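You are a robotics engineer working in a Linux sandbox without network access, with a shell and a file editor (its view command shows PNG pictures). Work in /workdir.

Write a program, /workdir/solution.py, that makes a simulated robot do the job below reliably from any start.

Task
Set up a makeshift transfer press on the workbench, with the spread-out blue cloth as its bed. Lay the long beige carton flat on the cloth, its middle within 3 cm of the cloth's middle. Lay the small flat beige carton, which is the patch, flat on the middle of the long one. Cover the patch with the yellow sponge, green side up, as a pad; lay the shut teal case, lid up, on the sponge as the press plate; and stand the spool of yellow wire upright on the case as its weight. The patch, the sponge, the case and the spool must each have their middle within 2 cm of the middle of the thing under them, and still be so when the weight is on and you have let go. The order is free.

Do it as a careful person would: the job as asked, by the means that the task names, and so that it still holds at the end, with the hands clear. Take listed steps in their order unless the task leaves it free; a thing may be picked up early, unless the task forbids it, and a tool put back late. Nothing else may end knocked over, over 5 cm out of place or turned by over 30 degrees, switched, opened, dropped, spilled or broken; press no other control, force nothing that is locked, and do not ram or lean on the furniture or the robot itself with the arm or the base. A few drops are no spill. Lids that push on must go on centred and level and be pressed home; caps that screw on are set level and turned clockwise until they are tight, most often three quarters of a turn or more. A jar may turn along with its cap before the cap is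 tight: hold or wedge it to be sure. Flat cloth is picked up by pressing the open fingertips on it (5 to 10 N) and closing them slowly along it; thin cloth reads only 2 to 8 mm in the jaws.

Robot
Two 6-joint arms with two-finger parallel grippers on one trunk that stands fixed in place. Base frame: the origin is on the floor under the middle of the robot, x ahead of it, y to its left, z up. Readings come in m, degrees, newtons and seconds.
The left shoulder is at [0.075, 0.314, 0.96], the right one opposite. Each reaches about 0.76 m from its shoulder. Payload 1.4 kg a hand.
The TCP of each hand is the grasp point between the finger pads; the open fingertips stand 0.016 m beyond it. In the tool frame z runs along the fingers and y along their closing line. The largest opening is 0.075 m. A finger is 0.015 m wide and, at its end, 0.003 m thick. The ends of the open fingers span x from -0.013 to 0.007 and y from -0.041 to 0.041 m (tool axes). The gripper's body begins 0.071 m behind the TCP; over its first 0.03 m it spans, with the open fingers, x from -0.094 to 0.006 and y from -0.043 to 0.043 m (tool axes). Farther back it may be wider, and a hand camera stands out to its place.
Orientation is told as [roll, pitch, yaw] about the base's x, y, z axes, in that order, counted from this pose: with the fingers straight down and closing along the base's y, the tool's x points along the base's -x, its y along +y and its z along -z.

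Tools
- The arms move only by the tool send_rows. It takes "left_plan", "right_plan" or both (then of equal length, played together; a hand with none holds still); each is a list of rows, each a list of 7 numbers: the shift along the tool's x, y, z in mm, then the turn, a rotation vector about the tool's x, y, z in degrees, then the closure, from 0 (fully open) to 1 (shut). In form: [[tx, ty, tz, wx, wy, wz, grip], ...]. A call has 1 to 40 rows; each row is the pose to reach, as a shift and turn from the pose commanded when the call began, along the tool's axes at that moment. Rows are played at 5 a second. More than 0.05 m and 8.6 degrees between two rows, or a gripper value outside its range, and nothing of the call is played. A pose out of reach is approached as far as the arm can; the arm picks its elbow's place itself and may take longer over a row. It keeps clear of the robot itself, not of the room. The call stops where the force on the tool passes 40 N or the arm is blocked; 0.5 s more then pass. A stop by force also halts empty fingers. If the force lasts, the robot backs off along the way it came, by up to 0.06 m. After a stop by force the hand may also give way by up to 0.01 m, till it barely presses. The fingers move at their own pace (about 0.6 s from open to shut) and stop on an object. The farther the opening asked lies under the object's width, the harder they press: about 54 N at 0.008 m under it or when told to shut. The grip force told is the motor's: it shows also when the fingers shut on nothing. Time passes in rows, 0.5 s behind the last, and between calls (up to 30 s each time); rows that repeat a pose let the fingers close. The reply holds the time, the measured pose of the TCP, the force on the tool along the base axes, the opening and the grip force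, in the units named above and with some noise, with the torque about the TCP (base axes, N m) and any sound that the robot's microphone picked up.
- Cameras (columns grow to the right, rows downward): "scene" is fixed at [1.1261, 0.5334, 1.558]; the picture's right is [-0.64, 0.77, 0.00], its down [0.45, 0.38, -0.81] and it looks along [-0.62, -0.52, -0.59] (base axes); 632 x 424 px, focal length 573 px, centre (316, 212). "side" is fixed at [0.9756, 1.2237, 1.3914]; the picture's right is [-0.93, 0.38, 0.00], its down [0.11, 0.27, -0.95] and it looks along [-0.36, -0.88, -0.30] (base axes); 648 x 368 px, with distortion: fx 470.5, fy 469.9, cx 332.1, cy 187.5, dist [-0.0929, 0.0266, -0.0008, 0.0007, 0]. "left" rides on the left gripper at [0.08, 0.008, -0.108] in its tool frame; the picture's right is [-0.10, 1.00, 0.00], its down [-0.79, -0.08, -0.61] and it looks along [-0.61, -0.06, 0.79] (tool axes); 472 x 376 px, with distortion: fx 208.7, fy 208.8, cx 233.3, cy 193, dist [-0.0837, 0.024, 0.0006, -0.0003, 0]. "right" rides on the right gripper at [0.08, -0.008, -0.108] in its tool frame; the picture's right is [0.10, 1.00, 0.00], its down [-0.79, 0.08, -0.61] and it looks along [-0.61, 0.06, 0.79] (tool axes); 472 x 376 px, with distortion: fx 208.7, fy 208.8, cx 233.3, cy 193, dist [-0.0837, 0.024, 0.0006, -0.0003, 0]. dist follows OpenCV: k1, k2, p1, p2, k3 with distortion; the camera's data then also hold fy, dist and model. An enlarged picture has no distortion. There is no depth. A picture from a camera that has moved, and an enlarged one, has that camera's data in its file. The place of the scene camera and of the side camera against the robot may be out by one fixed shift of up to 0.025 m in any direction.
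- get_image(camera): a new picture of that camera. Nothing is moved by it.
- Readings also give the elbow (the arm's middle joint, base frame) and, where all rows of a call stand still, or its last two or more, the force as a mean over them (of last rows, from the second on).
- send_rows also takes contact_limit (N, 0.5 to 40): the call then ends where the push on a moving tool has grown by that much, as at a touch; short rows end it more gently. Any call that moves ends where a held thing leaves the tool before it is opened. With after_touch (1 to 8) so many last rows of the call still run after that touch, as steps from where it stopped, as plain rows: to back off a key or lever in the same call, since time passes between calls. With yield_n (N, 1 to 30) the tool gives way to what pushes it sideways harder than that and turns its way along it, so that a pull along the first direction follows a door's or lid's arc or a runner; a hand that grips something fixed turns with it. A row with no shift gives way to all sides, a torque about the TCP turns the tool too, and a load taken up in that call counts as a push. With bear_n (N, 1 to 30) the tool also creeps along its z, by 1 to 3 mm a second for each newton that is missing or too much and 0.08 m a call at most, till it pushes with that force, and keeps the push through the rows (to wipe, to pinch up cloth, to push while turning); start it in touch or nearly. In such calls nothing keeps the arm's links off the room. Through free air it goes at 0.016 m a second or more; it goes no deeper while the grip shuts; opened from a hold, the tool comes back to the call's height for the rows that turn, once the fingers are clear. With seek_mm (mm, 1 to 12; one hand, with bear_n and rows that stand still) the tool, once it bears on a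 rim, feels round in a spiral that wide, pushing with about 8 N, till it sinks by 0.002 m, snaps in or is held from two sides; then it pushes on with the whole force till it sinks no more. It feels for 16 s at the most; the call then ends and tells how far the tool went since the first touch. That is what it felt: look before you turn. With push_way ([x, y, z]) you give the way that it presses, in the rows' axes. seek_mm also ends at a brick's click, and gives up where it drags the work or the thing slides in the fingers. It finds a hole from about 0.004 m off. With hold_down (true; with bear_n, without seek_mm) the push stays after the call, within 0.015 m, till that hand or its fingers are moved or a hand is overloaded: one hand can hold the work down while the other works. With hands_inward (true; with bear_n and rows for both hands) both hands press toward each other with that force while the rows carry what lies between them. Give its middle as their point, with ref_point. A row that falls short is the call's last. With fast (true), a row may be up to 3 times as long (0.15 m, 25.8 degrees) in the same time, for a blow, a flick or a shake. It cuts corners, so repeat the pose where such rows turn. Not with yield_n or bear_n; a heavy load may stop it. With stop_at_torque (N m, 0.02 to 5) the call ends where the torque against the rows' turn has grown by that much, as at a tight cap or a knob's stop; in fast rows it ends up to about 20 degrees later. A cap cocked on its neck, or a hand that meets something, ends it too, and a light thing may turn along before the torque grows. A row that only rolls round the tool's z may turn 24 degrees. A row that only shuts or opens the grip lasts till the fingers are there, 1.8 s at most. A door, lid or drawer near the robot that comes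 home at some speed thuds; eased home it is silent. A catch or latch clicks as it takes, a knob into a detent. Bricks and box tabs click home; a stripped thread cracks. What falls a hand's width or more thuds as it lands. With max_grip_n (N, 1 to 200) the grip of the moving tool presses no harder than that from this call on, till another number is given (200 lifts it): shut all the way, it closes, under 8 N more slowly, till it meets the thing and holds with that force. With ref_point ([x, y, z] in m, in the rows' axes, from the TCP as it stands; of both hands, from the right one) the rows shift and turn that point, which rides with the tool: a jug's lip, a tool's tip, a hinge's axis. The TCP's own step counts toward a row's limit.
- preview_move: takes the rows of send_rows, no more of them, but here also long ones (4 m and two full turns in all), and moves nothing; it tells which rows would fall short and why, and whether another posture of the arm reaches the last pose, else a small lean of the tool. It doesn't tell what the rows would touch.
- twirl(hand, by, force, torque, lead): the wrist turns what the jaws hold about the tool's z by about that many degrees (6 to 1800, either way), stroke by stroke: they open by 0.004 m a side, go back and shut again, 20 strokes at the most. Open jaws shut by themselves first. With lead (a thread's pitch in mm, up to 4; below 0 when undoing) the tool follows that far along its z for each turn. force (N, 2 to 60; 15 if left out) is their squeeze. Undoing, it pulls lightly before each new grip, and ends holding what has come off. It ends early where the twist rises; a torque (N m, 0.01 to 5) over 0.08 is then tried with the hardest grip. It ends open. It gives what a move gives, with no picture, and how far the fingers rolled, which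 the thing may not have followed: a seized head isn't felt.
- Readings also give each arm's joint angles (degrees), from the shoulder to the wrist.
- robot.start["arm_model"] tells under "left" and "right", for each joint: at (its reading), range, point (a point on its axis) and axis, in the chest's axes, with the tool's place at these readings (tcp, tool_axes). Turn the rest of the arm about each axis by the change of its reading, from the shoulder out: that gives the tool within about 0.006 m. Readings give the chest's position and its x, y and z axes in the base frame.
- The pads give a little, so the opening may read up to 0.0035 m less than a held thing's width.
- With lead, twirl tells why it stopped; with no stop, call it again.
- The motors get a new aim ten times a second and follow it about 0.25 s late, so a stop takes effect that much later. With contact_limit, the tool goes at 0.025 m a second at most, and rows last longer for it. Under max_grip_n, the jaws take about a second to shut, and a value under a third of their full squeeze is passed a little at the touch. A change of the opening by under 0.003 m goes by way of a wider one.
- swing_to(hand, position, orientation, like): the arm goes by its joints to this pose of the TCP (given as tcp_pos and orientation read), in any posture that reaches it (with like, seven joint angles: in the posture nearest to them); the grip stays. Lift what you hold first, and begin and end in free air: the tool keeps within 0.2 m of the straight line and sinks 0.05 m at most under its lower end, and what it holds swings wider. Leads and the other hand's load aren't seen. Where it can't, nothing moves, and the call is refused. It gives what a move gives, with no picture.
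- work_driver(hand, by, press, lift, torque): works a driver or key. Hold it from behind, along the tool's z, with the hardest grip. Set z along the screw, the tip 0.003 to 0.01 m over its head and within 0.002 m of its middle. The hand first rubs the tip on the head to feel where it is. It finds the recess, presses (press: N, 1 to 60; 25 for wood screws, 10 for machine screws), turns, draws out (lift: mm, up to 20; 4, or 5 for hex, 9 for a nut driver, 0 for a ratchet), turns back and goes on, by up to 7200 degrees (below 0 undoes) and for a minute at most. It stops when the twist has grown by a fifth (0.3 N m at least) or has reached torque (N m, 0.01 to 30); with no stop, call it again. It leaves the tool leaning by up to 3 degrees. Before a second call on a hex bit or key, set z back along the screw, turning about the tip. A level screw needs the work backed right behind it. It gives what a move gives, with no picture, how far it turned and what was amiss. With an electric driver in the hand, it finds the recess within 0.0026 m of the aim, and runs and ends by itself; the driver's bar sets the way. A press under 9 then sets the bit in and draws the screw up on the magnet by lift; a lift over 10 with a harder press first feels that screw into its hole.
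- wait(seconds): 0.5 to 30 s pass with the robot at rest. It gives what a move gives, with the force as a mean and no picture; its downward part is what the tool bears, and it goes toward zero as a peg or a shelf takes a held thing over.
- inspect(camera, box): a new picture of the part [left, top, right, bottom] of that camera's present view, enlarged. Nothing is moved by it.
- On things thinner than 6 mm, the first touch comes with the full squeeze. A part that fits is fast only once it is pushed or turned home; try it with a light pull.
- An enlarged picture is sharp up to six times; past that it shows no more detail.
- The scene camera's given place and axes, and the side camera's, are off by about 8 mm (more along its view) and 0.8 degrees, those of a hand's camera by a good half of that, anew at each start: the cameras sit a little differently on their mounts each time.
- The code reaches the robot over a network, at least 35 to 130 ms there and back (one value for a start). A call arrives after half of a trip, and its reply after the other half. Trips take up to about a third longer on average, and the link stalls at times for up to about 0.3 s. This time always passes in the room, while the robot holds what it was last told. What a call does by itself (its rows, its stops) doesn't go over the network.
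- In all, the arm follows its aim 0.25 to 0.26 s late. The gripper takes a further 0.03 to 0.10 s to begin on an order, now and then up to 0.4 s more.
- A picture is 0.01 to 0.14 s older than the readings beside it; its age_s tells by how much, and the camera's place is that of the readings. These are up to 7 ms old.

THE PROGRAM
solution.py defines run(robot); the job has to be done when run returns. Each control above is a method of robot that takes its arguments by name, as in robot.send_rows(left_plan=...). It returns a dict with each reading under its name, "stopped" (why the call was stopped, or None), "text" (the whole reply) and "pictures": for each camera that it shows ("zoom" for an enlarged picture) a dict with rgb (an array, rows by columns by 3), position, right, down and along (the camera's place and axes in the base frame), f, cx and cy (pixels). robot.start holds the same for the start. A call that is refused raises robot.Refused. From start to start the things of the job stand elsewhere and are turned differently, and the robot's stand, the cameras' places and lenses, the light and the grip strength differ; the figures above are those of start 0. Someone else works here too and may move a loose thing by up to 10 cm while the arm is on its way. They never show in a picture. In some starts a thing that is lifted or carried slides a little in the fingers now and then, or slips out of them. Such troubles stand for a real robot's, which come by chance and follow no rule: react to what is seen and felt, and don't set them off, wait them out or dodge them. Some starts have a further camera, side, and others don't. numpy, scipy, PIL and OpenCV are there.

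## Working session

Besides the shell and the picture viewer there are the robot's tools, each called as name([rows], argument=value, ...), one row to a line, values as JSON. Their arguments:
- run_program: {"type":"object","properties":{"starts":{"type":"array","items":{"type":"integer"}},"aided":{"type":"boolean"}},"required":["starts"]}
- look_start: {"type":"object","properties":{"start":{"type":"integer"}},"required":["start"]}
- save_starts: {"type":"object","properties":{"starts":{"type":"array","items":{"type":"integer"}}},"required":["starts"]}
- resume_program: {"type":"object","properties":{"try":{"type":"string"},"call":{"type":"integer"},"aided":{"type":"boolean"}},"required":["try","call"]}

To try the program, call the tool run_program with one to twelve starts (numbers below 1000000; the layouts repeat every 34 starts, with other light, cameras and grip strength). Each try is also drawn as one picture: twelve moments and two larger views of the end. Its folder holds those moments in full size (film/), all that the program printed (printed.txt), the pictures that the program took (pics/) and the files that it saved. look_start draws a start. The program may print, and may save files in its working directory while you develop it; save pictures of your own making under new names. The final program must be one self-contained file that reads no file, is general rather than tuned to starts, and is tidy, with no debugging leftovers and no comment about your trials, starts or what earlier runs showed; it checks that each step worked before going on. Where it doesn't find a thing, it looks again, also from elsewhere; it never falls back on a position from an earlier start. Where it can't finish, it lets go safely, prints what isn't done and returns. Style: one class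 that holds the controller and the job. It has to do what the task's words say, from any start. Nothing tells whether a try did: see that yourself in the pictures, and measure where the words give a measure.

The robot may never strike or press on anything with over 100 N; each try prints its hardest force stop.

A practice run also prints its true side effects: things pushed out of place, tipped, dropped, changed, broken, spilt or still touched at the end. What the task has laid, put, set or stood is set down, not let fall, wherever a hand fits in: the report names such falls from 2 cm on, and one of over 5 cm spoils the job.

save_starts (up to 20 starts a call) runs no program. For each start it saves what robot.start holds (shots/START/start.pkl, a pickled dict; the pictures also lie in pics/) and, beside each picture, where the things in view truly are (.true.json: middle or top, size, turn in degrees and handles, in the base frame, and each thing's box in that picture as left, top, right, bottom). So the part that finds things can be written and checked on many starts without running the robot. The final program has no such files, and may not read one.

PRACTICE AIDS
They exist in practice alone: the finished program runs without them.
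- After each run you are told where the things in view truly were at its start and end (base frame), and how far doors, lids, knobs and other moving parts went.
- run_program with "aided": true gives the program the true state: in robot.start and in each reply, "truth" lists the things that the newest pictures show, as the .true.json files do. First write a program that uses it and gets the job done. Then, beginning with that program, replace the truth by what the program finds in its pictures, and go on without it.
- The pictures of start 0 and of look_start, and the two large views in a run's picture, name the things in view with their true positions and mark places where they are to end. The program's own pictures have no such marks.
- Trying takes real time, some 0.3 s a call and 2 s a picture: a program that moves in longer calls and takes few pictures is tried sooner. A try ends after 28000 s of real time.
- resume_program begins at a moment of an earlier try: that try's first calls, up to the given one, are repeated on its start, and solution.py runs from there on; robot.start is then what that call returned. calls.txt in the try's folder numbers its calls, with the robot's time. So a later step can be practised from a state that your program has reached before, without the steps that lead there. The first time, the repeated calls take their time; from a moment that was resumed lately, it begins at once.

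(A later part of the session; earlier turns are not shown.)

```bash
cd /workdir/dev; cat src/a_geom.py src/b_things.py src/c_vision.py
```

```text
"""Stack a makeshift transfer press on the blue cloth: long carton, patch, sponge, case, spool.

The scene camera tells roughly where things lie.  Every grasp and every setting-down is then
steered by the camera on the hand, by fitting the things' known shapes to its pictures.
Poses are 4 x 4 matrices in metres; a thing's pose is that of the middle of its underside.
"""
from collections import Counter
from contextlib import suppress
from itertools import product
from types import SimpleNamespace

import cv2
import numpy as np
from scipy.spatial import ConvexHull
from scipy.spatial.transform import Rotation

UP = np.array([0.0, 0.0, 1.0])
FINGERS_DOWN = np.diag([-1.0, 1.0, -1.0])


def frame(position=(0, 0, 0), axes=np.eye(3)):
    """Pose (or array of poses) from position and axes."""
    position, axes = np.asarray(position, float), np.asarray(axes, float)
    pose = np.zeros(np.broadcast_shapes(position.shape[:-1], axes.shape[:-2]) + (4, 4))
    pose[..., :3, :3], pose[..., :3, 3], pose[..., 3, 3] = axes, position, 1
    return pose


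def turn(axis, degrees):
    """Rotation matrix (or array of them) about the x, y or z axis."""
    vectors = np.radians(np.asarray(degrees, float))[..., None] * np.eye(3)["xyz".index(axis)]
    return Rotation.from_rotvec(vectors.reshape(-1, 3)).as_matrix().reshape(vectors.shape + (3,))


def carry(pose, points):
    """Points given in a pose's own frame, told in the frame around it."""
    return points @ np.swapaxes(pose[..., :3, :3], -1, -2) + pose[..., None, :3, 3]


def nudge(pose, shift, twist=(0, 0, 0), pivot=None):
    """The pose turned by a rotation vector about the pivot (else about itself), then shifted."""
    axes = Rotation.from_rotvec(twist).as_matrix()
    pivot = pose[..., :3, 3] if pivot is None else pivot
    return frame((pose[..., :3, 3] - pivot) @ axes.T + pivot + shift, axes @ pose[..., :3, :3])


def unit(vectors):
    return vectors / (np.linalg.norm(vectors, axis=-1, keepdims=True) + 1e-12)


def heading(vector):
    return np.degrees(np.arctan2(vector[..., 1], vector[..., 0]))


def wrap(degrees, period=360):
    return (degrees + period / 2) % period - period / 2


def ramp(value, zero, one):
    return np.clip((value - zero) / (one - zero), 0, 1)


def lattice(*spans, step=0.004):
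    """All shifts within so much along x, y and z."""
    return np.array(list(product(*(np.linspace(-span, span, 2 * round(span / step) + 1) for span in spans))))


def slab(length, width, levels, corner=0.0):
    """Corner points of a block with rounded upright edges; each level is a height and an inset."""
    angles = np.radians(np.arange(7.5, 360, 15))
    circle = np.stack([np.cos(angles), np.sin(angles)], 1)
    core = np.sign(circle) * [length / 2 - corner, width / 2 - corner]
    return np.array([(x, y, height) for height, inset in levels
                     for x, y in np.unique(core + (corner - inset) * circle, axis=0)])


def solid(points, colour=None, gloss=0.0):
    """A convex part: its bounding planes, and points along its edges with the faces that meet there.  Seen at an
    angle whose sine is under `gloss`, a face mirrors the room and does not show its colour."""
    hull = ConvexHull(points)
    samples = []
    for face, other in product(range(len(hull.simplices)), range(3)):
        beside = hull.neighbors[face, other]
        normals = hull.equations[[face, beside], :3]
        if face < beside and normals[0] @ normals[1] < 0.9999:
            start, end = points[np.delete(hull.simplices[face], other)]
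            count = int(np.ceil(np.linalg.norm(end - start) / 0.004))
            samples += [(start + (end - start) * (k + 0.5) / count, unit(end - start), *normals)
                        for k in range(count)]
    spots, along, first, second = np.swapaxes(samples, 0, 1)
    return SimpleNamespace(colour=colour, gloss=gloss, planes=np.unique(hull.equations.round(7), axis=0),
                           spots=spots, along=along, first=first, second=second)


BENCH = 0.900
CLOTH_TOP = BENCH + 0.006
WALL_GAP = 0.021  # between the bench's edge, as it shows, and the wall
LONG, PATCH, SPONGE, CASE, SPOOL = LAYERS = ("long carton", "patch", "sponge", "case", "spool")
SIZE = {LONG: (0.168, 0.049, 0.016), PATCH: (0.042, 0.030, 0.012), SPONGE: (0.096, 0.066, 0.032),
        CASE: (0.070, 0.050, 0.026), SPOOL: (0.056, 0.056, 0.040)}
PARTS = {
    LONG: [solid(slab(0.168, 0.049, [(0, 0), (0.0158, 0.0003)]), "shaded beige"),
           solid(slab(0.168, 0.049, [(0.0157, 0), (0.016, 0)]), "beige")],
    PATCH: [solid(slab(0.042, 0.030, [(0, 0), (0.0108, 0.0003)]), "shaded beige"),
            solid(slab(0.042, 0.030, [(0.0107, 0), (0.011, 0)]), "beige")],
    SPONGE: [solid(slab(0.0958, 0.0654, [(0, 0.0023), (0.0023, 0), (0.029, 0)], 0.009), "yellow"),
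             solid(slab(0.096, 0.0656, [(0.0258, 0), (0.030, 0), (0.032, 0.002)], 0.009), "green")],
    CASE: [solid(slab(0.070, 0.050, [(0, 0), (0.026, 0)]), "teal", gloss=0.14)],
    SPOOL: [solid(slab(0.051, 0.051, [(0.003, 0), (0.039, 0)], 0.0255), "yellow"),
            solid(slab(0.056, 0.056, [(0.038, 0), (0.040, 0)], 0.028), "white")],
}
# Ranges of log(red / green) and log(blue / green), counted from the colour of the bench's wood:
# (none below, full from, full up to, none above).
COLOURS = {
    "blue": ((-0.85, -0.65, -0.30, -0.15), (0.30, 0.50, 2.0, 3.0)),
    "teal": ((-5.0, -4.0, -0.70, -0.35), (0.00, 0.12, 0.55, 0.70)),
    "green": ((-1.10, -0.90, -0.36, -0.15), (-0.70, -0.50, 0.02, 0.14)),
    "yellow": ((-0.45, -0.25, 0.20, 0.32), (-5.0, -4.0, -0.40, -0.15)),
    "beige": ((-0.14, -0.07, 0.10, 0.20), (0.03, 0.12, 0.24, 0.36)),
    "shaded beige": ((-0.32, -0.20, 0.08, 0.16), (-0.01, 0.07, 0.50, 0.62)),
    "wood": ((-0.15, -0.08, 0.12, 0.20), (-0.25, -0.15, 0.04, 0.11)),
    "white": ((-0.27, -0.19, -0.02, 0.06), (0.05, 0.14, 0.28, 0.38)),
}
CLOTH_TINT = np.array([-0.52, 0.75, -0.70])

# How each thing is taken: places along it, sides (0: across its width, 90: across its length), how far
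# the jaws may be askew (degrees), heights of the fingertips over its underside, and the squeeze (N).
GRASPS = {
    LONG: ((0, -0.015, -0.03, -0.04, -0.05), (0,), (0, 5, 10), (0.003, 0.006), 30),
    PATCH: ((0, -0.006), (0, 90), (0, 8, 16, 24), (0.0025,), 15),
    SPONGE: ((0, -0.01, -0.02), (0,), (0, 4, 8), (0.008, 0.012), 7),
    CASE: ((0, -0.006, -0.012), (0,), (0, 5, 10), (0.004,), 25),
    SPOOL: ((0, -0.004), range(0, 180, 10), (0,), (0.012, 0.018), 35),
}
# A thing that cannot be taken where it lies is first slid under a fingertip: to within this radius of the
# arm's base, and off the wall.
EASY_REACH = {LONG: 0.69, PATCH: 0.64, SPONGE: 0.65, CASE: 0.65, SPOOL: 0.665}
SLIDING_PRESS = 3.0  # N
# Tilts and rolls of the hand at which a fingertip has grip on a smooth top: steep, or flat and on its side.
SLIDING_POSTURES = [*product((20, 32, 40), (0, -30, 30, -66, 66)), *product((66, 70), (-54, 54)),
                    *product((65, 68, 71, 74, 78, 82), (-68, 68))]

HANDS = ("left", "right")
ARM_BASE = {"left": np.array([0.06, 0.3, 0.96]), "right": np.array([0.06, -0.3, 0.96])}
SHOULDER, UPPER_ARM, FOREARM, FOREARM_BEND, WRIST_LINK = 0.02, 0.264, 0.2523, 13.8, 0.074
WRIST = np.array([-0.044, 0, -0.1664])
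WRIST_MOTOR = 0.075, 0.047  # how far it stands out from the wrist, in the arm's plane, and its radius
FULL_STRETCH = 0.5155
JOINT_RANGE = np.array([140, 115, 170, 87, 87, 117])
JOINT_PLAY = np.array([0.2, 0.5, 0.45, 0.4, 0.3, 0.25])  # degrees by which friction keeps each joint behind
JOINT_STIFFNESS = np.array([80, 80, 80, 10, 10, 10])  # N m per radian
OPENING = 0.075
PAD = np.array([0.001, 0, 0.009])  # the part of the fingers that holds a flat thing
# Balls (x, y, z, radius) that fill the fingers, open and shut, and the rest of the hand with its camera.
FINGER_BALLS = [(0.001, 0.0015, 0.011, 0.005), (-0.004, 0.0035, -0.004, 0.007), (-0.015, 0.0075, -0.03, 0.011),
                (-0.015, 0.0235, -0.058, 0.006), (-0.085, 0.0235, -0.058, 0.006)]
OPEN_FINGERS, SHUT_FINGERS = (np.array([(x, side * (gap / 2 + y), z, radius) for side in (-1, 1)
                                        for x, y, z, radius in FINGER_BALLS]) for gap in (OPENING, 0))
HAND_BALLS = np.array([(x, side * y, z, radius) for side in (-1, 1) for x, y, z, radius in [
    (-0.004, 0.035, -0.081, 0.011), (-0.004, 0.012, -0.081, 0.011), (-0.082, 0.033, -0.085, 0.011),
    (-0.04, 0.048, -0.066, 0.007), (0.084, 0.008, -0.115, 0.015)]]
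    + [(-0.044, 0, -0.12, 0.036), (*WRIST, 0.045), (-0.044, 0, -0.24, 0.047), (0.02, 0, -0.125, 0.008),
       (0.05, 0, -0.12, 0.008)])

TIP = np.array([0.0063, 0.039, 0.016])  # the corner of an open fingertip that the hand's camera sees
# What the hand's camera sees of a finger whose pad lies at y = 0, and of the gripper's body.
FINGER_SHAPE = np.array([(0.008, -0.0005, 0.017), (-0.002, -0.0005, 0.017), (0.008, 0.005, 0.017),
                         (-0.002, 0.005, 0.017), (-0.012, -0.0005, -0.062), (-0.062, -0.0005, -0.062),
                         (-0.012, 0.040, -0.062), (-0.062, 0.040, -0.062)])
FINGERS = {side: solid(FINGER_SHAPE * [1, side, 1]) for side in (-1, 1)}
GRIPPER_BODY = solid(np.array(list(product((-0.095, 0.004), (-0.07, 0.07), (-0.11, -0.06)))))


class Setback(Exception):
    """A step did not go as planned; the job looks again and goes on from there."""


class Impasse(Exception):
    """The job cannot be finished."""


class TransferPress:
    """The controller and the job."""

    def __init__(self, robot):
        self.robot = robot
        self.readings = robot.start
        self.casts = {}  # per camera: its colour cast
        self.scene_pose = None  # the scene camera's pose, corrected by the sizes of the things
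        self.mount_errors = {}  # per hand: by how much its camera really sits elsewhere
        self.errors = {hand: (np.zeros(3), np.eye(3)) for hand in HANDS}  # true tool pose against the read one
        self.aims = {}  # per hand: the pose last commanded
        self.anchored = set()  # the hands whose error is known from a look
        self.drags = {hand: np.zeros(6) for hand in HANDS}  # per joint: the way its friction is wound up (-1 to 1)
        self.grips = {hand: 0.0 for hand in HANDS}
        self.held = {}  # per hand: the name of the thing in it, and its pose in the tool's frame
        self.places = {}  # per thing that is not in a hand: its pose
        self.pile = []  # the layers that lie on one another, from below
        self.misses = Counter()  # per thing: how often in a row a hand did not find it at its place
        self.placings = Counter()  # per thing: how often it has been put on the pile
        self.fumbles = []  # the tool poses at which the fingers got no hold
        self.strokes = []  # the places from which things have been slid
        self.cloth = None  # the cloth's outline
        self.middle = np.array([0.5, 0.0])  # its middle; until it is found, the middle of the arms' reach
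        self.wall = np.array([0, 0, 0, 1.0])  # its outward normal and its distance along that
        self.homes = {hand: heading(self.read_pose(hand)[:3, 3] - ARM_BASE[hand]) for hand in HANDS}
        self.wholes = {camera: self.view_of(camera, robot.start["pictures"][camera]) for camera in ("scene", *HANDS)}
        self.mounts = {hand: np.linalg.inv(self.read_pose(hand)) @ self.wholes[hand].pose for hand in HANDS}

    # ------------------------------------------------------------------ pictures

    def view_of(self, camera, picture):
        """An undistorted, white-balanced picture with the pose of its camera."""
        rgb, focal, centre = picture["rgb"], picture["f"], np.array([picture["cx"], picture["cy"]])
        if "dist" in picture:
            lens = np.array([[focal, 0, centre[0]], [0, picture["fy"], centre[1]], [0, 0, 1]])
            ideal = np.array([[focal, 0, centre[0]], [0, focal, centre[1]], [0, 0, 1]])
            rgb = cv2.undistort(rgb, lens, np.array(picture["dist"]), None, ideal)
        rgb = rgb.astype(np.float32)
        red, green, blue = cv2.split(np.log(cv2.GaussianBlur(rgb, (0, 0), 0.7) + 4))
        tint = cv2.merge([red - green, blue - green, green])
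        cloth = (tint[..., 1] > 0.3) & (abs(tint[..., 0] + 0.425) < 0.225) & (green > 3.7)
        if camera not in self.casts and cloth.sum() > 1500:
            self.casts[camera] = np.median(tint[cloth], axis=0) - CLOTH_TINT
        tint -= self.casts.get(camera, (0.22, -0.28, 5.1))
        likeness = {colour: np.minimum(np.interp(tint[..., 0], reds, (0, 1, 1, 0)),
                                       np.interp(tint[..., 1], blues, (0, 1, 1, 0))).astype(np.float32)
                    for colour, (reds, blues) in COLOURS.items()}
        likeness["beige"] *= ramp(tint[..., 2], -1.6, -0.9)
        likeness["shaded beige"] = np.maximum(likeness["shaded beige"], likeness["wood"] * ramp(tint[..., 2], -0.7, -1))
        likeness["shaded beige"] *= np.interp(tint[..., 2], (-2.3, -1.9, -0.7, -0.4), (0, 1, 1, 0.6))
        likeness["white"] *= ramp(tint[..., 2], -0.9, -0.5)
        axes = Rotation.from_matrix(np.array([picture["right"], picture["down"], picture["along"]]).T)
        return SimpleNamespace(rgb=rgb, tint=tint, likeness=likeness, focal=focal, centre=centre - 0.5,
                               pose=frame(picture["position"], axes.as_matrix()))

    @staticmethod
    def project(view, points):
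        """Pixels and depths of points."""
        local = (points - view.pose[:3, 3]) @ view.pose[:3, :3]
        depth = np.maximum(local[..., 2], 1e-3)
        return view.centre + view.focal * local[..., :2] / depth[..., None], depth

    @staticmethod
    def unproject(view, pixels, height):
        """Where the rays through the pixels meet a level plane; rays that miss it end far away."""
        rays = np.c_[(pixels - view.centre) / view.focal, np.ones(len(pixels))] @ view.pose[:3, :3].T
        return view.pose[:3, 3] + rays * (height - view.pose[2, 3]) / np.minimum(rays[:, 2:], -1e-3)

    @staticmethod
    def sample(image, pixels):
        """Values of an image between its pixels; zero outside it."""
        grid = np.clip(pixels, -9, 9999).astype(np.float32).reshape(len(pixels), -1, 2)
        return cv2.remap(image, grid, None, cv2.INTER_LINEAR).reshape(pixels.shape[:-1] + image.shape[2:])

    @staticmethod
    def hidden(eye, points, part, pose):
        """Which points a part hides from the eye."""
        inverse = np.linalg.inv(pose)
        eye, points = carry(inverse, eye[None])[0], carry(inverse, points)
        rate = (points - eye) @ part.planes[:, :3].T + 1e-12
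        meet = -(part.planes[:, :3] @ eye + part.planes[:, 3]) / rate
        enter = np.where(rate < 0, meet, 0).max(1)
        return enter < np.minimum(np.where(rate > 0, meet, np.inf).min(1),
                                  1 - 0.0002 / np.linalg.norm(points - eye, axis=1))

    def edges(self, view, name, pose, screens=()):
        """Stretches of outline of a thing's parts, as far as they are in sight: their points, outward ways
        and foreshortened lengths, the colour within, and the colour beyond if that belongs to the same thing."""
        eye, size = view.pose[:3, 3], np.array(view.rgb.shape[1::-1])
        for part, other in zip(PARTS[name], PARTS[name][::-1]):
            points, axes = carry(pose, part.spots), pose[:3, :3].T
            rays = unit(points - eye)
            pixels, depth = self.project(view, points)
            keep = np.not_equal(*(np.sum(rays * (face @ axes), 1) < -part.gloss for face in (part.first, part.second)))
            keep &= (depth > 0.02) & np.all((pixels > 5) & (pixels < size - 6), 1)
            for screen, place in [*screens, (other, pose)]:
                if screen is not part:
                    keep[keep] = ~self.hidden(eye, points[keep], screen, place)
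            outward = np.cross(part.along @ axes, rays)
            outward, lengths = unit(outward), np.linalg.norm(outward, axis=1)
            outward *= np.where(np.sum(outward * ((part.first + part.second) @ axes), 1) < 0, -1, 1)[:, None]
            seam = self.hidden(eye, 2 * (points + 0.0005 * outward) - eye, other, pose)
            for chosen, beyond in ((keep & ~seam, None), (keep & seam, other.colour)):
                if chosen.any():
                    yield SimpleNamespace(points=points[chosen], outward=outward[chosen], lengths=lengths[chosen],
                                          within=part.colour, beyond=beyond)

    def find_edges(self, view, edge, reach):
        """Search across an expected edge.  Gives per point its normal in the picture, the offset (pixels) of
        what was found, and its strength."""
        pixels, depth = self.project(view, edge.points)
        normal = unit(self.project(view, edge.points + 1e-4 * edge.outward)[0] - pixels)
        reach = np.clip(reach * view.focal / depth, 1.5, 24)[:, None]
        steps = np.arange(-np.ceil(reach.max()) - 4, np.ceil(reach.max()) + 5)
        grid = (pixels[:, None, None] + steps[:, None, None] * normal[:, None, None]
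                + np.array([-1.2, 0, 1.2])[:, None] * (normal[:, None, None, ::-1] * [1, -1]))
        rgb, tint, within, beyond = (self.sample(image, grid).mean(2) for image in (
            view.rgb, view.tint, view.likeness[edge.within], view.likeness[edge.beyond or edge.within]))
        contrast = np.linalg.norm((tint[:, 2:] - tint[:, :-2]) * [1, 1, 0.5], axis=2)
        peak = (contrast[:, 3:-3] >= contrast[:, 2:-4]) & (contrast[:, 3:-3] >= contrast[:, 4:-2])
        inner, outer = np.maximum(within[:, 1:-7], within[:, 2:-6]), np.minimum(beyond[:, 6:-2], beyond[:, 7:-1])
        fits = (0.15 + 0.85 * inner) * (outer if edge.beyond else 1 - 0.5 * outer)
        strength = peak * ramp(contrast[:, 3:-3], 0.02, 0.14) * fits * (abs(steps[4:-4]) <= reach + 0.5)
        best = np.argmax(strength * np.exp(-0.5 * (steps[4:-4] / reach) ** 2), 1)
        rows = np.arange(len(pixels))
        change = np.diff(rgb[rows[:, None], best[:, None] + np.arange(2, 7)], axis=1)
        weight = np.maximum(np.sum(change * change.sum(1, keepdims=True), 2), 0) + 1e-6
        offset = steps[4:-4][best] + weight @ [-1.5, -0.5, 0.5, 1.5] / weight.sum(1)
        return normal, offset, strength[rows, best]

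    def fit(self, view, poses, spreads, camera_spread, pivot, screens=(), reach=0.006):
        """Move the things and the camera until the things' edges lie on the picture's.

        A spread tells how far a pose may be off: three shifts (m), then three turns (rad).  The
        camera turns about the pivot, and the view's pose is changed in place.  Gives the new
        poses, and the share of each thing's outline that was found.
        """
        names, start = list(poses), view.pose
        prior = 1 / (np.concatenate([camera_spread, *(spreads[name] for name in names)]) + 1e-6) ** 2
        state, moved, found = np.zeros(len(prior)), dict(poses), {}
        for span in np.geomspace(reach, 0.001, 8):
            information, pull = np.diag(prior), -prior * state
            for k, name in enumerate(names, 1):
                others = [(part, moved[other]) for other in names if other != name for part in PARTS[other]]
                centre, seen, whole = moved[name][:3, 3], 0, 0
                for edge in self.edges(view, name, moved[name], [*screens, *others]):
                    points = edge.points
                    normal, offset, strength = self.find_edges(view, edge, span)
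                    pixels, depth = self.project(view, points)
                    slope = np.c_[normal, -np.sum(normal * (pixels - view.centre), 1) / view.focal]
                    slope = slope @ view.pose[:3, :3].T
                    pixel = depth / view.focal
                    miss, noise = offset * pixel, np.hypot(0.0004, 0.4 * pixel)
                    rates = np.zeros((len(points), len(state)))
                    rates[:, :6] = -np.c_[slope, np.cross(points - pivot - state[:3], slope)]
                    rates[:, 6 * k:6 * k + 6] = np.c_[slope, np.cross(points - centre, slope)]
                    weight = 0.3 * edge.lengths * strength / noise ** 2 / (1 + (miss / np.hypot(noise, span / 3)) ** 2)
                    information += rates.T @ (rates * weight[:, None])
                    pull += rates.T @ (weight * miss)
                    hit = ramp(strength, 0.1, 0.4) * (abs(miss) < 2.5 * noise)
                    seen, whole = seen + edge.lengths @ hit, whole + edge.lengths @ ((hit > 0) | (not edge.beyond))
                found[name] = seen / max(whole, 10)
            state += np.linalg.solve(information, pull)
            view.pose = nudge(start, state[:3], state[3:6], pivot)
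            moved = {name: nudge(poses[name], state[6 * k:6 * k + 3], state[6 * k + 3:6 * k + 6])
                     for k, name in enumerate(names, 1)}
        return moved, found

    def match(self, view, poses, screens=(), shifts=np.zeros((1, 3))):
        """How well the things' colours fill their outlines, for each of many trial shifts (0 to 1)."""
        total, count = np.zeros(len(shifts)), 0
        for name, pose in poses.items():
            others = [(part, poses[other]) for other in poses if other != name for part in PARTS[other]]
            for edge in self.edges(view, name, pose, [*screens, *others]):
                rim, step = edge.points[::2] + shifts[:, None], 0.003 * edge.outward[::2]
                image = cv2.merge([view.likeness[edge.within], view.tint[..., 2]])
                inner, outer = (self.sample(image, self.project(view, rim + side * step)[0]) for side in (-1, 1))
                contrast = np.maximum(1 - outer[..., 0], 0.8 * ramp(abs(inner - outer)[..., 1], 0.1, 0.5))
                total += (inner[..., 0] * (0.15 + 0.85 * contrast)) @ edge.lengths[::2]
                count += edge.lengths[::2].sum()
        return total / max(count, 10)
```

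```bash
cd /workdir/dev; cat src/d_plan.py src/e_move.py
```

```text
    # ------------------------------------------------------------------ reach and room

    @staticmethod
    def joints_for(hand, poses):
        """Joint angles (degrees) that give tool poses as read, and the distance from shoulder to wrist link."""
        fingers, across = poses[..., :3, 2], poses[..., :3, 0]
        wrist = poses[..., :3, :3] @ WRIST + poses[..., :3, 3] - ARM_BASE[hand]
        outward = unit(wrist * [1, 1, 0])
        pitch = np.arctan2(np.sum(fingers * outward, -1), fingers[..., 2]) % (2 * np.pi)
        out = np.sum(wrist * outward, -1) - SHOULDER - WRIST_LINK * np.sin(pitch)
        up = wrist[..., 2] - WRIST_LINK * np.cos(pitch)
        stretch = np.hypot(out, up)
        bend = np.arccos(np.clip((stretch ** 2 - UPPER_ARM ** 2 - FOREARM ** 2) / (2 * UPPER_ARM * FOREARM), -1, 1))
        lean = np.arctan2(out, up) - np.arctan2(FOREARM * np.sin(bend), UPPER_ARM + FOREARM * np.cos(bend))
        elbow = bend + np.radians(FOREARM_BEND)
        swing = np.arcsin(np.sum(fingers * np.cross(UP, outward), -1))
        unrolled = np.cos(pitch)[..., None] * outward - np.sin(pitch)[..., None] * UP
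        roll = np.arctan2(np.sum(across * np.cross(fingers, unrolled), -1), np.sum(across * unrolled, -1))
        angles = np.stack([np.radians(heading(wrist)), lean, elbow, pitch - lean - elbow, swing, roll], -1)
        return np.degrees(angles), stretch

    @staticmethod
    def bones(hand, joints):
        """Where these joint angles put the shoulder, the elbow, the forearm's end and the wrist."""
        azimuth, lean, elbow, flex = joints[:4]
        links = turn("y", [90, lean, lean + elbow - FOREARM_BEND, lean + elbow + flex]) @ UP
        return ARM_BASE[hand] + np.cumsum(links.T * [SHOULDER, UPPER_ARM, FOREARM, WRIST_LINK], 1).T @ turn("z", -azimuth)

    def pose_for(self, hand, joints):
        """The tool pose that these joint angles give."""
        azimuth, lean, elbow, flex, swing, roll = joints
        axes = turn("z", azimuth) @ turn("y", lean + elbow + flex) @ turn("x", -swing) @ turn("z", roll)
        return frame(self.bones(hand, joints)[-1] - axes @ WRIST, axes)

    def as_read(self, hand, poses):
        """What the readings will be when the tool truly has these poses."""
        shift, twist = self.errors[hand]
        return frame(poses[..., :3, 3] - shift, poses[..., :3, :3] @ twist.T)

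    def as_true(self, hand, pose):
        """Where the tool truly is when it is read at this pose."""
        shift, twist = self.errors[hand]
        return frame(pose[:3, 3] + shift, pose[:3, :3] @ twist)

    def slack(self, hand, poses):
        """How far (m) true tool poses lie inside the arm's reach; the wrist's limits count as reach."""
        joints, stretch = self.joints_for(hand, self.as_read(hand, poses))
        wrist_room = np.min([86, 86, 116] - abs(joints[..., 3:]), -1)
        return np.minimum(np.minimum(FULL_STRETCH - stretch, stretch - 0.18), 0.002 * wrist_room)

    @staticmethod
    def distance(poses, balls, name, place):
        """Least distance between a thing and balls that ride on the poses."""
        length, width, height = SIZE[name]
        corner = width / 2 if name == SPOOL else 0
        local = carry(np.linalg.inv(place) @ poses, balls[:, :3])
        flat = abs(local[..., :2]) - [length / 2 - corner, width / 2 - corner]
        beside = np.maximum(np.linalg.norm(np.maximum(flat, 0), axis=-1) - corner, 0)
        return np.min(np.hypot(beside, np.maximum(local[..., 2] - height, 0)) - balls[:, 3], -1)

    def wall_gap(self, hand, poses, balls):
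        """Least distance of the wall from balls that ride on the tool poses, and from the wrist's motor."""
        wrist, (stand, radius) = poses[..., :3, :3] @ WRIST + poses[..., :3, 3], WRIST_MOTOR
        motor = wrist + stand * unit(np.cross(poses[..., :3, 2], np.cross(UP, wrist - ARM_BASE[hand])))
        farthest = np.max(carry(poses, balls[:, :3]) @ self.wall[:3] + balls[:, 3], -1)
        return self.wall[3] - np.maximum(farthest, motor @ self.wall[:3] + radius)

    def room(self, hand, poses, floor, others, fingers=OPEN_FINGERS, spare=0.0):
        """For tool poses at a thing lying at height `floor`: cost of their tightness (infinite where they
        cannot be had with so much to spare), and per other thing whether it is in the way."""
        slack, wall = self.slack(hand, poses), self.wall_gap(hand, poses, np.vstack([HAND_BALLS, fingers]))
        lowest = np.min(carry(poses, HAND_BALLS[:, :3])[..., 2] - HAND_BALLS[:, 3], -1) - BENCH
        cost = 2 * (ramp(slack, 0.025, 0) ** 2 + ramp(lowest, 0.024, 0) ** 2 + ramp(wall, 0.03, 0) ** 2)
        cost[np.minimum(slack, np.minimum(lowest, wall - 0.002)) < spare] = np.inf
        blocked = {}
        for name, place in others.items():
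            gap = self.distance(poses, HAND_BALLS, name, place)
            if place[2, 3] + SIZE[name][2] > floor + 0.005:
                gap = np.minimum(gap, self.distance(poses, fingers, name, place) + 0.003)
            cost += 2 * ramp(gap, 0.025, 0.005) ** 2
            blocked[name] = gap < 0.004 + spare
        return cost, blocked

    @staticmethod
    def grasps(name, place):
        """Ways to take a thing: the tool's poses in the thing's frame, and what speaks against each."""
        spots, sides, skews, heights, _ = GRASPS[name]
        skews = sorted({sign * skew for skew in skews for sign in (-1, 1)})
        spot, side, end, skew, height, tilt = np.array(list(product(
            spots, sides, (0, 180), skews, heights, (0, 10, 20, 26, 32, 38, 42, 46, 49, 52, 54, 56, 58)))).T
        axes = turn("z", side + end + skew) @ turn("y", -tilt) @ FINGERS_DOWN
        position = turn("z", side + end)[:, :, 0] * spot[:, None] - axes @ PAD
        on_cloth = 0.0015 * (place[2, 3] > BENCH + 0.003)
        position[:, 2] = height + on_cloth + 0.016 * np.cos(np.radians(tilt)) + 0.007 * np.sin(np.radians(tilt))
        cost = (((tilt - 34) / 25) ** 2 + (skew / max(skews[-1], 1)) ** 2 + 150 * (height - heights[0])
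                + 2 * (spot / min(spots)) ** 2 + (name == PATCH) * (side > 0) * (0.2 + (skew / 14) ** 2))
        return frame(position, axes), cost

    @staticmethod
    def clamped(name, held):
        """A thing's poses in the tool's frame once the shutting jaws have squared and centred it."""
        across = held[..., 1, :3] * [1, 1, 0]
        if name != SPOOL:
            across = across * (abs(across) == abs(across).max(-1, keepdims=True))
        twist = np.cross((held[..., :3, :3] @ unit(across)[..., None])[..., 0], [0, 1, 0])
        axes = Rotation.from_rotvec(twist).as_matrix()
        position = (axes @ (held[..., :3, 3] - PAD)[..., None])[..., 0] + PAD
        return frame(position * [1, 0, 1], axes @ held[..., :3, :3])

    @staticmethod
    def fingertip_holds(name, way):
        """Ways to press the shut fingers on a thing's top to slide it one way: the tool's poses in the thing's
        frame, and what speaks against each.  Rolled on its side, the hand can lie flatter and so reaches
        farther.  The sponge clings to the bench, and tips over unless it is pressed behind its middle."""
        _, width, top = SIZE[name]
        spots = {LONG: np.outer((-0.06, 0.06), (1, 0, 0)), SPONGE: np.outer((0, -0.008, -0.016), way)}
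        options = product(spots.get(name, [0 * UP]), np.linspace(0, width / 2 - 0.007, 4), range(0, 360, 6),
                          SLIDING_POSTURES)
        *spot, short, side, tilt, roll = np.array([(*spot, *rest, *posture) for spot, *rest, posture in options]).T
        axes = turn("z", side) @ turn("y", -tilt) @ FINGERS_DOWN @ turn("z", roll)
        tips = np.array(list(product((-0.002, 0.006), (-0.003, 0.003), [0.016]))) @ np.swapaxes(axes, 1, 2)
        lowest = tips[np.arange(len(tips)), tips[..., 2].argmin(1)]
        touch = np.transpose(spot) - turn("z", side)[:, :, 0] * short[:, None]
        cost = abs(tilt - 32) / 25 + 150 * touch @ way if name == SPONGE else abs(tilt - 68) / 25
        return frame(touch + top * UP - lowest, axes), cost + 150 * short

    def stroke(self, name, hand):
        """The shift that brings a thing within a hand's easy reach and off the wall, and the things in its way.
        It stays off the cloth's rim, and between the things and the wall, where there is sure to be bench."""
        place, shifts = self.places[name], lattice(0.08, 0.08, 0, step=0.01)
        lengths, moved = np.linalg.norm(shifts, axis=1), nudge(place, shifts)
        spots = PARTS[name][-1].spots[::3] * [1, 1, 0]
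        rim = np.c_[spots, np.zeros(len(spots))]
        ground = np.vstack([self.cloth[:, 0], *(self.corners(*entry)[:, :2] for entry in self.places.items())])
        ground = np.vstack([ground, ground + np.outer(self.wall[3] - WALL_GAP - ground @ self.wall[:2], self.wall[:2])])
        radii = np.linalg.norm((self.as_read(hand, moved)[:, :3, 3] - ARM_BASE[hand])[:, :2], axis=1)
        cost = (60 * np.maximum(radii - EASY_REACH[name], 0) + 10 * lengths + 4 * radii
                + 80 * np.maximum(moved[:, :3, 3] @ self.wall[:3] - self.wall[3] + 0.095, 0)
                + 900 * np.maximum(0.014 - self.depth(cv2.convexHull(np.float32(ground)), moved[:, :3, 3]), 0))
        swept = np.array([nudge(place, share * shifts) for share in (0.5, 1)])
        if place[2, 3] < BENCH + 0.003:
            cost += 150 * np.maximum(self.depth(self.cloth, carry(swept, spots)).max((0, 2)) + 0.008, 0)
        hits = {other: self.distance(swept, rim, other, pose).min(0)
                < min(0.008, self.distance(place, rim, other, pose) - 0.001)
                for other, pose in self.places.items() if other != name}
        cost += sum((9 if other in self.pile else 1) * hit for other, hit in hits.items())
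        best = np.where((lengths > 0.025) & (lengths < 0.085), cost, np.inf).argmin()
        return shifts[best], [other for other in hits if hits[other][best]]

    @staticmethod
    def depth(outline, points):
        """How far points lie inside an outline."""
        depths = [cv2.pointPolygonTest(outline, (x, y), True) for x, y, _ in points.reshape(-1, 3).tolist()]
        return np.reshape(depths, points.shape[:-1])

    def settings(self, hand, name, held, goal, others):
        """For each way of holding a thing (its poses in the tool's frame): the best tool pose for setting it
        down at the goal, level if at all possible, and its cost."""
        level = np.linalg.inv(held)[:, None]
        veer, dip = np.array(list(product((0, -10, 10, -20, 20, -32, 32, -45, 45), (0, -4, 4, -9, 9)))).T
        level = frame(axes=turn("z", -heading(np.cross(level[..., :3, 1], UP)))) @ level
        goals = goal + SIZE[name][0] / 2 * np.radians(abs(dip))[:, None] * UP
        poses = frame(goals, turn("z", heading(goal - ARM_BASE[hand]) + veer) @ turn("y", dip)) @ level
        cost, blocked = self.room(hand, poses, goal[2], others)
        cost += 2 * ramp(self.slack(hand, nudge(poses, 0.035 * UP)), 0.035, 0) ** 2
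        cost += (veer / 40) ** 2 + abs(dip) + np.where(sum(blocked.values()), np.inf, 0)
        best, rows = cost.argmin(1), np.arange(len(held))
        return poses[rows, best], cost[rows, best]

    def plan(self, name, goal, hands=HANDS, sliding=False, near=None):
        """The best way to take a thing, or to slide it: the hand, its pose, and the things in the way.  A thing
        is taken so that it can be set down at the goal, if there is one.  With `near`, the hand is already at
        the thing and is to turn little from that pose.  None if it cannot be done."""
        place, best = self.places[name], None
        others = {other: pose for other, pose in self.places.items() if other != name}
        for hand in hands:
            stroke, blockers = self.stroke(name, hand) if sliding else (None, [])
            local, base_cost = (self.fingertip_holds(name, unit(stroke) @ place[:3, :3]) if sliding
                                else self.grasps(name, place))
            reached = np.flatnonzero(self.slack(hand, place @ local) > -0.002)
            poses = place @ local[reached]
            limits = place[2, 3], others, SHUT_FINGERS if sliding else OPEN_FINGERS, 0.003 if near is None else -0.002
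            cost, blocked = self.room(hand, poses, *limits)
            for share in (0.5, 1) if sliding else ():
                for other, hit in self.room(hand, nudge(poses, share * stroke), *limits)[1].items():
                    blocked[other] |= hit
            cost += base_cost[reached] + np.sum((self.joints_for(hand, poses)[0][:, 4:] / 60) ** 2, 1)
            cost += sum((12 if other in self.pile else 4) * hit for other, hit in blocked.items())
            for fumble in self.fumbles:
                cost += 4 * ramp(np.sum((poses - fumble)[:, :3] ** 2 * [1, 1, 1, 100], (1, 2)), 0.3, 0)
            if near is not None:
                cost += 4 * np.sum((poses - near)[:, :3, :3] ** 2, (1, 2))
            short = [k for k in np.argsort(cost)[:150] if np.isfinite(cost[k])]
            if short and goal is not None:
                held = self.clamped(name, np.linalg.inv(local[reached[short]]))
                cost[short] += np.minimum(self.settings(hand, name, held, goal, others)[1], 9)
            k = min(short, key=cost.__getitem__, default=None)
            if short and (best is None or cost[k] < best.cost):
                blockers += [other for other in blocked if blocked[other][k]]
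                best = SimpleNamespace(hand=hand, sliding=sliding, pose=poses[k], stroke=stroke, cost=cost[k],
                                       blockers=[other for other in blockers if other not in self.pile])
        return best

    @staticmethod
    def inward(hand, pose):
        """The level direction from a pose to the arm's base."""
        return unit((ARM_BASE[hand] - pose[:3, 3]) * [1, 1, 0])
    # ------------------------------------------------------------------ moving

    def read_pose(self, hand):
        axes = Rotation.from_euler("xyz", self.readings[hand + "_orientation"], degrees=True).as_matrix()
        return frame(self.readings[hand + "_tcp_pos"], axes @ FINGERS_DOWN)

    def tool(self, hand):
        return self.as_true(hand, self.read_pose(hand))

    def gap(self, hand):
        return self.readings[hand + "_finger_gap"]

    def take_aim(self, hand):
        """Command the pose that the tool is read at, so that the commanded pose is known again."""
        pose = self.aims[hand] = self.read_pose(hand)
        self.drags[hand] = np.zeros(6)
        angles = Rotation.from_matrix(pose[:3, :3] @ FINGERS_DOWN).as_euler("xyz", degrees=True)
        try:
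            self.readings = self.robot.swing_to(hand=hand, position=pose[:3, 3].tolist(), orientation=angles.tolist(),
                                                like=list(self.readings[hand + "_joint angles"]))
        except self.robot.Refused:
            pass

    def send(self, hand, poses, **options):
        """Play commanded poses, in as many rows as their distances take.  A call that is stopped is a setback."""
        path = []
        for start, goal in zip([self.aims[hand], *poses], poses):
            shift = goal[:3, 3] - start[:3, 3]
            twist = Rotation.from_matrix(goal[:3, :3] @ start[:3, :3].T).as_rotvec()
            count = 1 + int(max(np.linalg.norm(shift) / 0.04, np.degrees(np.linalg.norm(twist)) / 8))
            path += [nudge(start, shift * k / count, twist * k / count) for k in range(1, count + 1)]
        for first in range(0, len(path), 40):
            steps = np.linalg.inv(self.aims[hand]) @ path[first:first + 40]
            rows = np.c_[1000 * steps[:, :3, 3], Rotation.from_matrix(steps[:, :3, :3]).as_rotvec(degrees=True),
                         np.full(len(steps), self.grips[hand])]
            self.readings = self.robot.send_rows(**{hand + "_plan": rows.tolist()}, **options)
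            self.aims[hand] = self.aims[hand] @ steps[-1]
            stop = self.readings["stopped"] or "short" * ("out of reach" in self.readings["text"])
            if stop:
                self.take_aim(hand)
            if hand in self.held and ("left the tool" in stop or self.gap(hand) < 0.008):
                raise Setback(f"the {self.held.pop(hand)[0]} slipped out of the fingers")
            if stop:
                raise Setback(f"the {hand} arm was stopped")

    def follow(self, hand, poses, presses=0.0):
        """Lead the tool through true poses.  Each joint is commanded ahead by what friction and load hold
        it back, and by what it takes to press down with so many newtons at each pose."""
        have = self.joints_for(hand, self.read_pose(hand))[0]
        limit = 2.5 * JOINT_PLAY + 1.2
        lead = np.clip(self.joints_for(hand, self.aims[hand])[0] - have, -limit, limit)
        wants, commands = self.joints_for(hand, self.as_read(hand, poses))[0], []
        for want, press in zip(wants, np.broadcast_to(presses, len(poses))):
            change = (np.sign(want - have) - self.drags[hand]) * (1 - np.exp(-abs(want - have) / 0.25))
            self.drags[hand] += change
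            lead, have = lead + JOINT_PLAY * change, want
            joints = want + lead
            if press:
                heights = np.array([self.pose_for(hand, want + step)[2, 3] for step in np.eye(6)])
                levers = (heights - self.pose_for(hand, want)[2, 3]) / np.radians(1)
                joints -= np.degrees(press * levers / JOINT_STIFFNESS)
            joints += max(FOREARM_BEND + 5 - joints[2], 0) * np.array([0, -0.5, 1, -0.5, 0, 0])  # never quite straight
            commands.append(self.pose_for(hand, np.clip(joints, -JOINT_RANGE, JOINT_RANGE)))
        self.send(hand, np.array(commands))

    @staticmethod
    def between(hand, start, goal, step):
        """Poses from start to goal, eased in and out, along an arc about the arm's base."""
        offsets = [pose[:3, 3] - ARM_BASE[hand] for pose in (start, goal)]
        sweep = wrap(heading(offsets[1]) - heading(offsets[0]))
        swung_back = turn("z", -sweep)
        twist = Rotation.from_matrix(start[:3, :3].T @ swung_back @ goal[:3, :3]).as_rotvec()
        rows = max(np.linalg.norm(offsets[1] - offsets[0]) / step, (np.degrees(np.linalg.norm(twist)) + abs(sweep)) / 6)
        share = 0.5 - 0.5 * np.cos(np.linspace(0, np.pi, int(1.6 * rows) + 2)[1:, None])
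        straight = frame(offsets[0] + share * (swung_back @ offsets[1] - offsets[0]),
                         start[:3, :3] @ Rotation.from_rotvec(share * twist).as_matrix())
        return frame(ARM_BASE[hand], turn("z", share[:, 0] * sweep)) @ straight

    def glide(self, hand, goal, tolerance=None, step=0.012):
        """Move straight to a true pose; with a tolerance, correct until the readings are that near to it."""
        self.follow(hand, self.between(hand, self.tool(hand), goal, step))
        for _ in range(3 if tolerance else 0):
            if np.linalg.norm(self.tool(hand)[:3, 3] - goal[:3, 3]) < tolerance:
                break
            self.follow(hand, self.between(hand, self.tool(hand), goal, 0.003))

    def settle(self, hand):
        """Wait until the arm has stopped swaying."""
        for _ in range(4):
            before = self.tool(hand)[:3, 3]
            self.readings = self.robot.wait(seconds=0.7)
            if np.linalg.norm(self.tool(hand)[:3, 3] - before) < 0.0008:
                break

    def bulk(self, hand):
        """Balls that fill the hand and its load, in the tool's frame."""
        if hand not in self.held:
            return np.vstack([HAND_BALLS, SHUT_FINGERS if self.grips[hand] == 1 else OPEN_FINGERS])
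        name, held = self.held[hand]
        spots = carry(held, np.vstack([part.spots[::5] for part in PARTS[name]]))
        return np.vstack([HAND_BALLS, OPEN_FINGERS, np.c_[spots, np.zeros(len(spots))]])

    def clearance(self, hand, poses):
        """Least distance of the hand and its load from the bench and from the things on it."""
        balls = self.bulk(hand)
        gaps = [self.distance(poses, balls, name, place) for name, place in self.places.items()]
        return np.min([np.min(carry(poses, balls[:, :3])[..., 2] - balls[:, 3], -1) - CLOTH_TOP, *gaps], 0)

    def off_wall(self, hand, poses, margin):
        """The poses, moved away from the wall where the hand comes nearer to it than the margin."""
        gap = self.wall_gap(hand, poses, self.bulk(hand))
        return nudge(poses, np.minimum(gap - margin, 0)[..., None] * self.wall[:3])

    def travel(self, hand, goal):
        """Go to a true pose in free air, on the lowest path that stays clear of everything."""
        ends = np.array([self.tool(hand), goal])
        step = 0.018 if hand in self.held else 0.028

        def margin(path, at_ends, most):
            away = np.linalg.norm((path[:, None] - ends)[..., :2, 3], axis=2)
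            return np.minimum(np.min(at_ends + 0.4 * away, 1), most)

        path = self.between(hand, *ends, step)
        for level in np.arange(ends[:, 2, 3].min() + 0.01, 1.15, 0.01):
            if np.all(self.clearance(hand, path) >= margin(path, self.clearance(hand, ends) - 0.004, 0.032)):
                break
            corners = ends.copy()
            corners[:, 2, 3] = np.maximum(ends[:, 2, 3], level)
            stations = [ends[0], *(self.within_reach(hand, corner) for corner in corners), goal]
            path = np.vstack([self.between(hand, a, b, step) for a, b in zip(stations, stations[1:])])
        self.follow(hand, self.off_wall(hand, path, margin(path, self.wall_gap(hand, ends, self.bulk(hand)), 0.03)))

    def within_reach(self, hand, pose):
        """The pose, drawn in toward the arm's base as far as it takes to reach it."""
        options = nudge(pose, np.arange(0, 0.2, 0.002)[:, None] * self.inward(hand, pose))
        stretch = self.joints_for(hand, self.as_read(hand, options))[1]
        return options[np.argmax(stretch < FULL_STRETCH - 0.002)]

    def stand_off(self, hand, pose, height):
        """A pose above the given one, and a little back along the fingers."""
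        return self.within_reach(hand, nudge(pose, height * (UP - 0.5 * pose[:3, 2] * [1, 1, 0])))

    @staticmethod
    def radial_pose(hand, azimuth, radius, height, tilt):
        axes = turn("z", azimuth)
        position = ARM_BASE[hand] * [1, 1, 0] + axes @ [radius, 0, height]
        return frame(position, axes @ turn("y", -tilt) @ FINGERS_DOWN)

    def free_height(self):
        """A height at which the empty hand is clear of everything on the bench."""
        return max([1.0, *(place[2, 3] + SIZE[name][2] + 0.05 for name, place in self.places.items())])

    def hiding(self, hand, pose):
        """How much of the cloth and its surroundings the arm hides from the scene camera, in this pose."""
        joints = np.vstack([self.bones(hand, self.joints_for(hand, pose)[0]), pose[:3, 3]])
        eye, shifts = self.wholes["scene"].pose[:3, 3], lattice(0.2, 0.2, 0, step=0.1)
        rays = unit(np.r_[self.middle, CLOTH_TOP] + shifts - eye)
        gaps = np.linalg.norm(np.cross(np.linspace(joints[:-1], joints[1:], 7).reshape(-1, 1, 3) - eye, rays), axis=2)
        return ramp(gaps.min(0), 0.11, 0.06) @ np.exp(-15 * np.linalg.norm(shifts, axis=1))

    def park(self, hand):
        """Draw the arm in, out of the other's way and out of the scene camera's view of the bench."""
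        outward = 30 * np.sign(ARM_BASE[hand][1])
        rests = [self.off_wall(hand, self.radial_pose(hand, 0.8 * self.homes[hand] + veer, *form), 0.03)
                 for veer, form in product((0, outward), ((0.25, 1.08, 28), (0.29, 1.04, 50)))]
        rest = rests[np.argmin([self.hiding(hand, pose) + 0.06 * k + (self.clearance(hand, pose) < 0.05)
                                for k, pose in enumerate(rests)])]
        if np.linalg.norm(self.tool(hand)[:3, 3] - rest[:3, 3]) > 0.04:
            self.travel(hand, rest)

    def rise(self, hand, height):
        """Move straight up, as far as the arm's reach allows."""
        self.glide(hand, self.within_reach(hand, nudge(self.tool(hand), height * UP)), 0.012)

    def set_grip(self, hand, closure, force=200):
        if closure != self.grips[hand]:
            self.grips[hand] = closure
            self.send(hand, np.repeat(self.aims[hand][None], 3, 0), max_grip_n=force)
```

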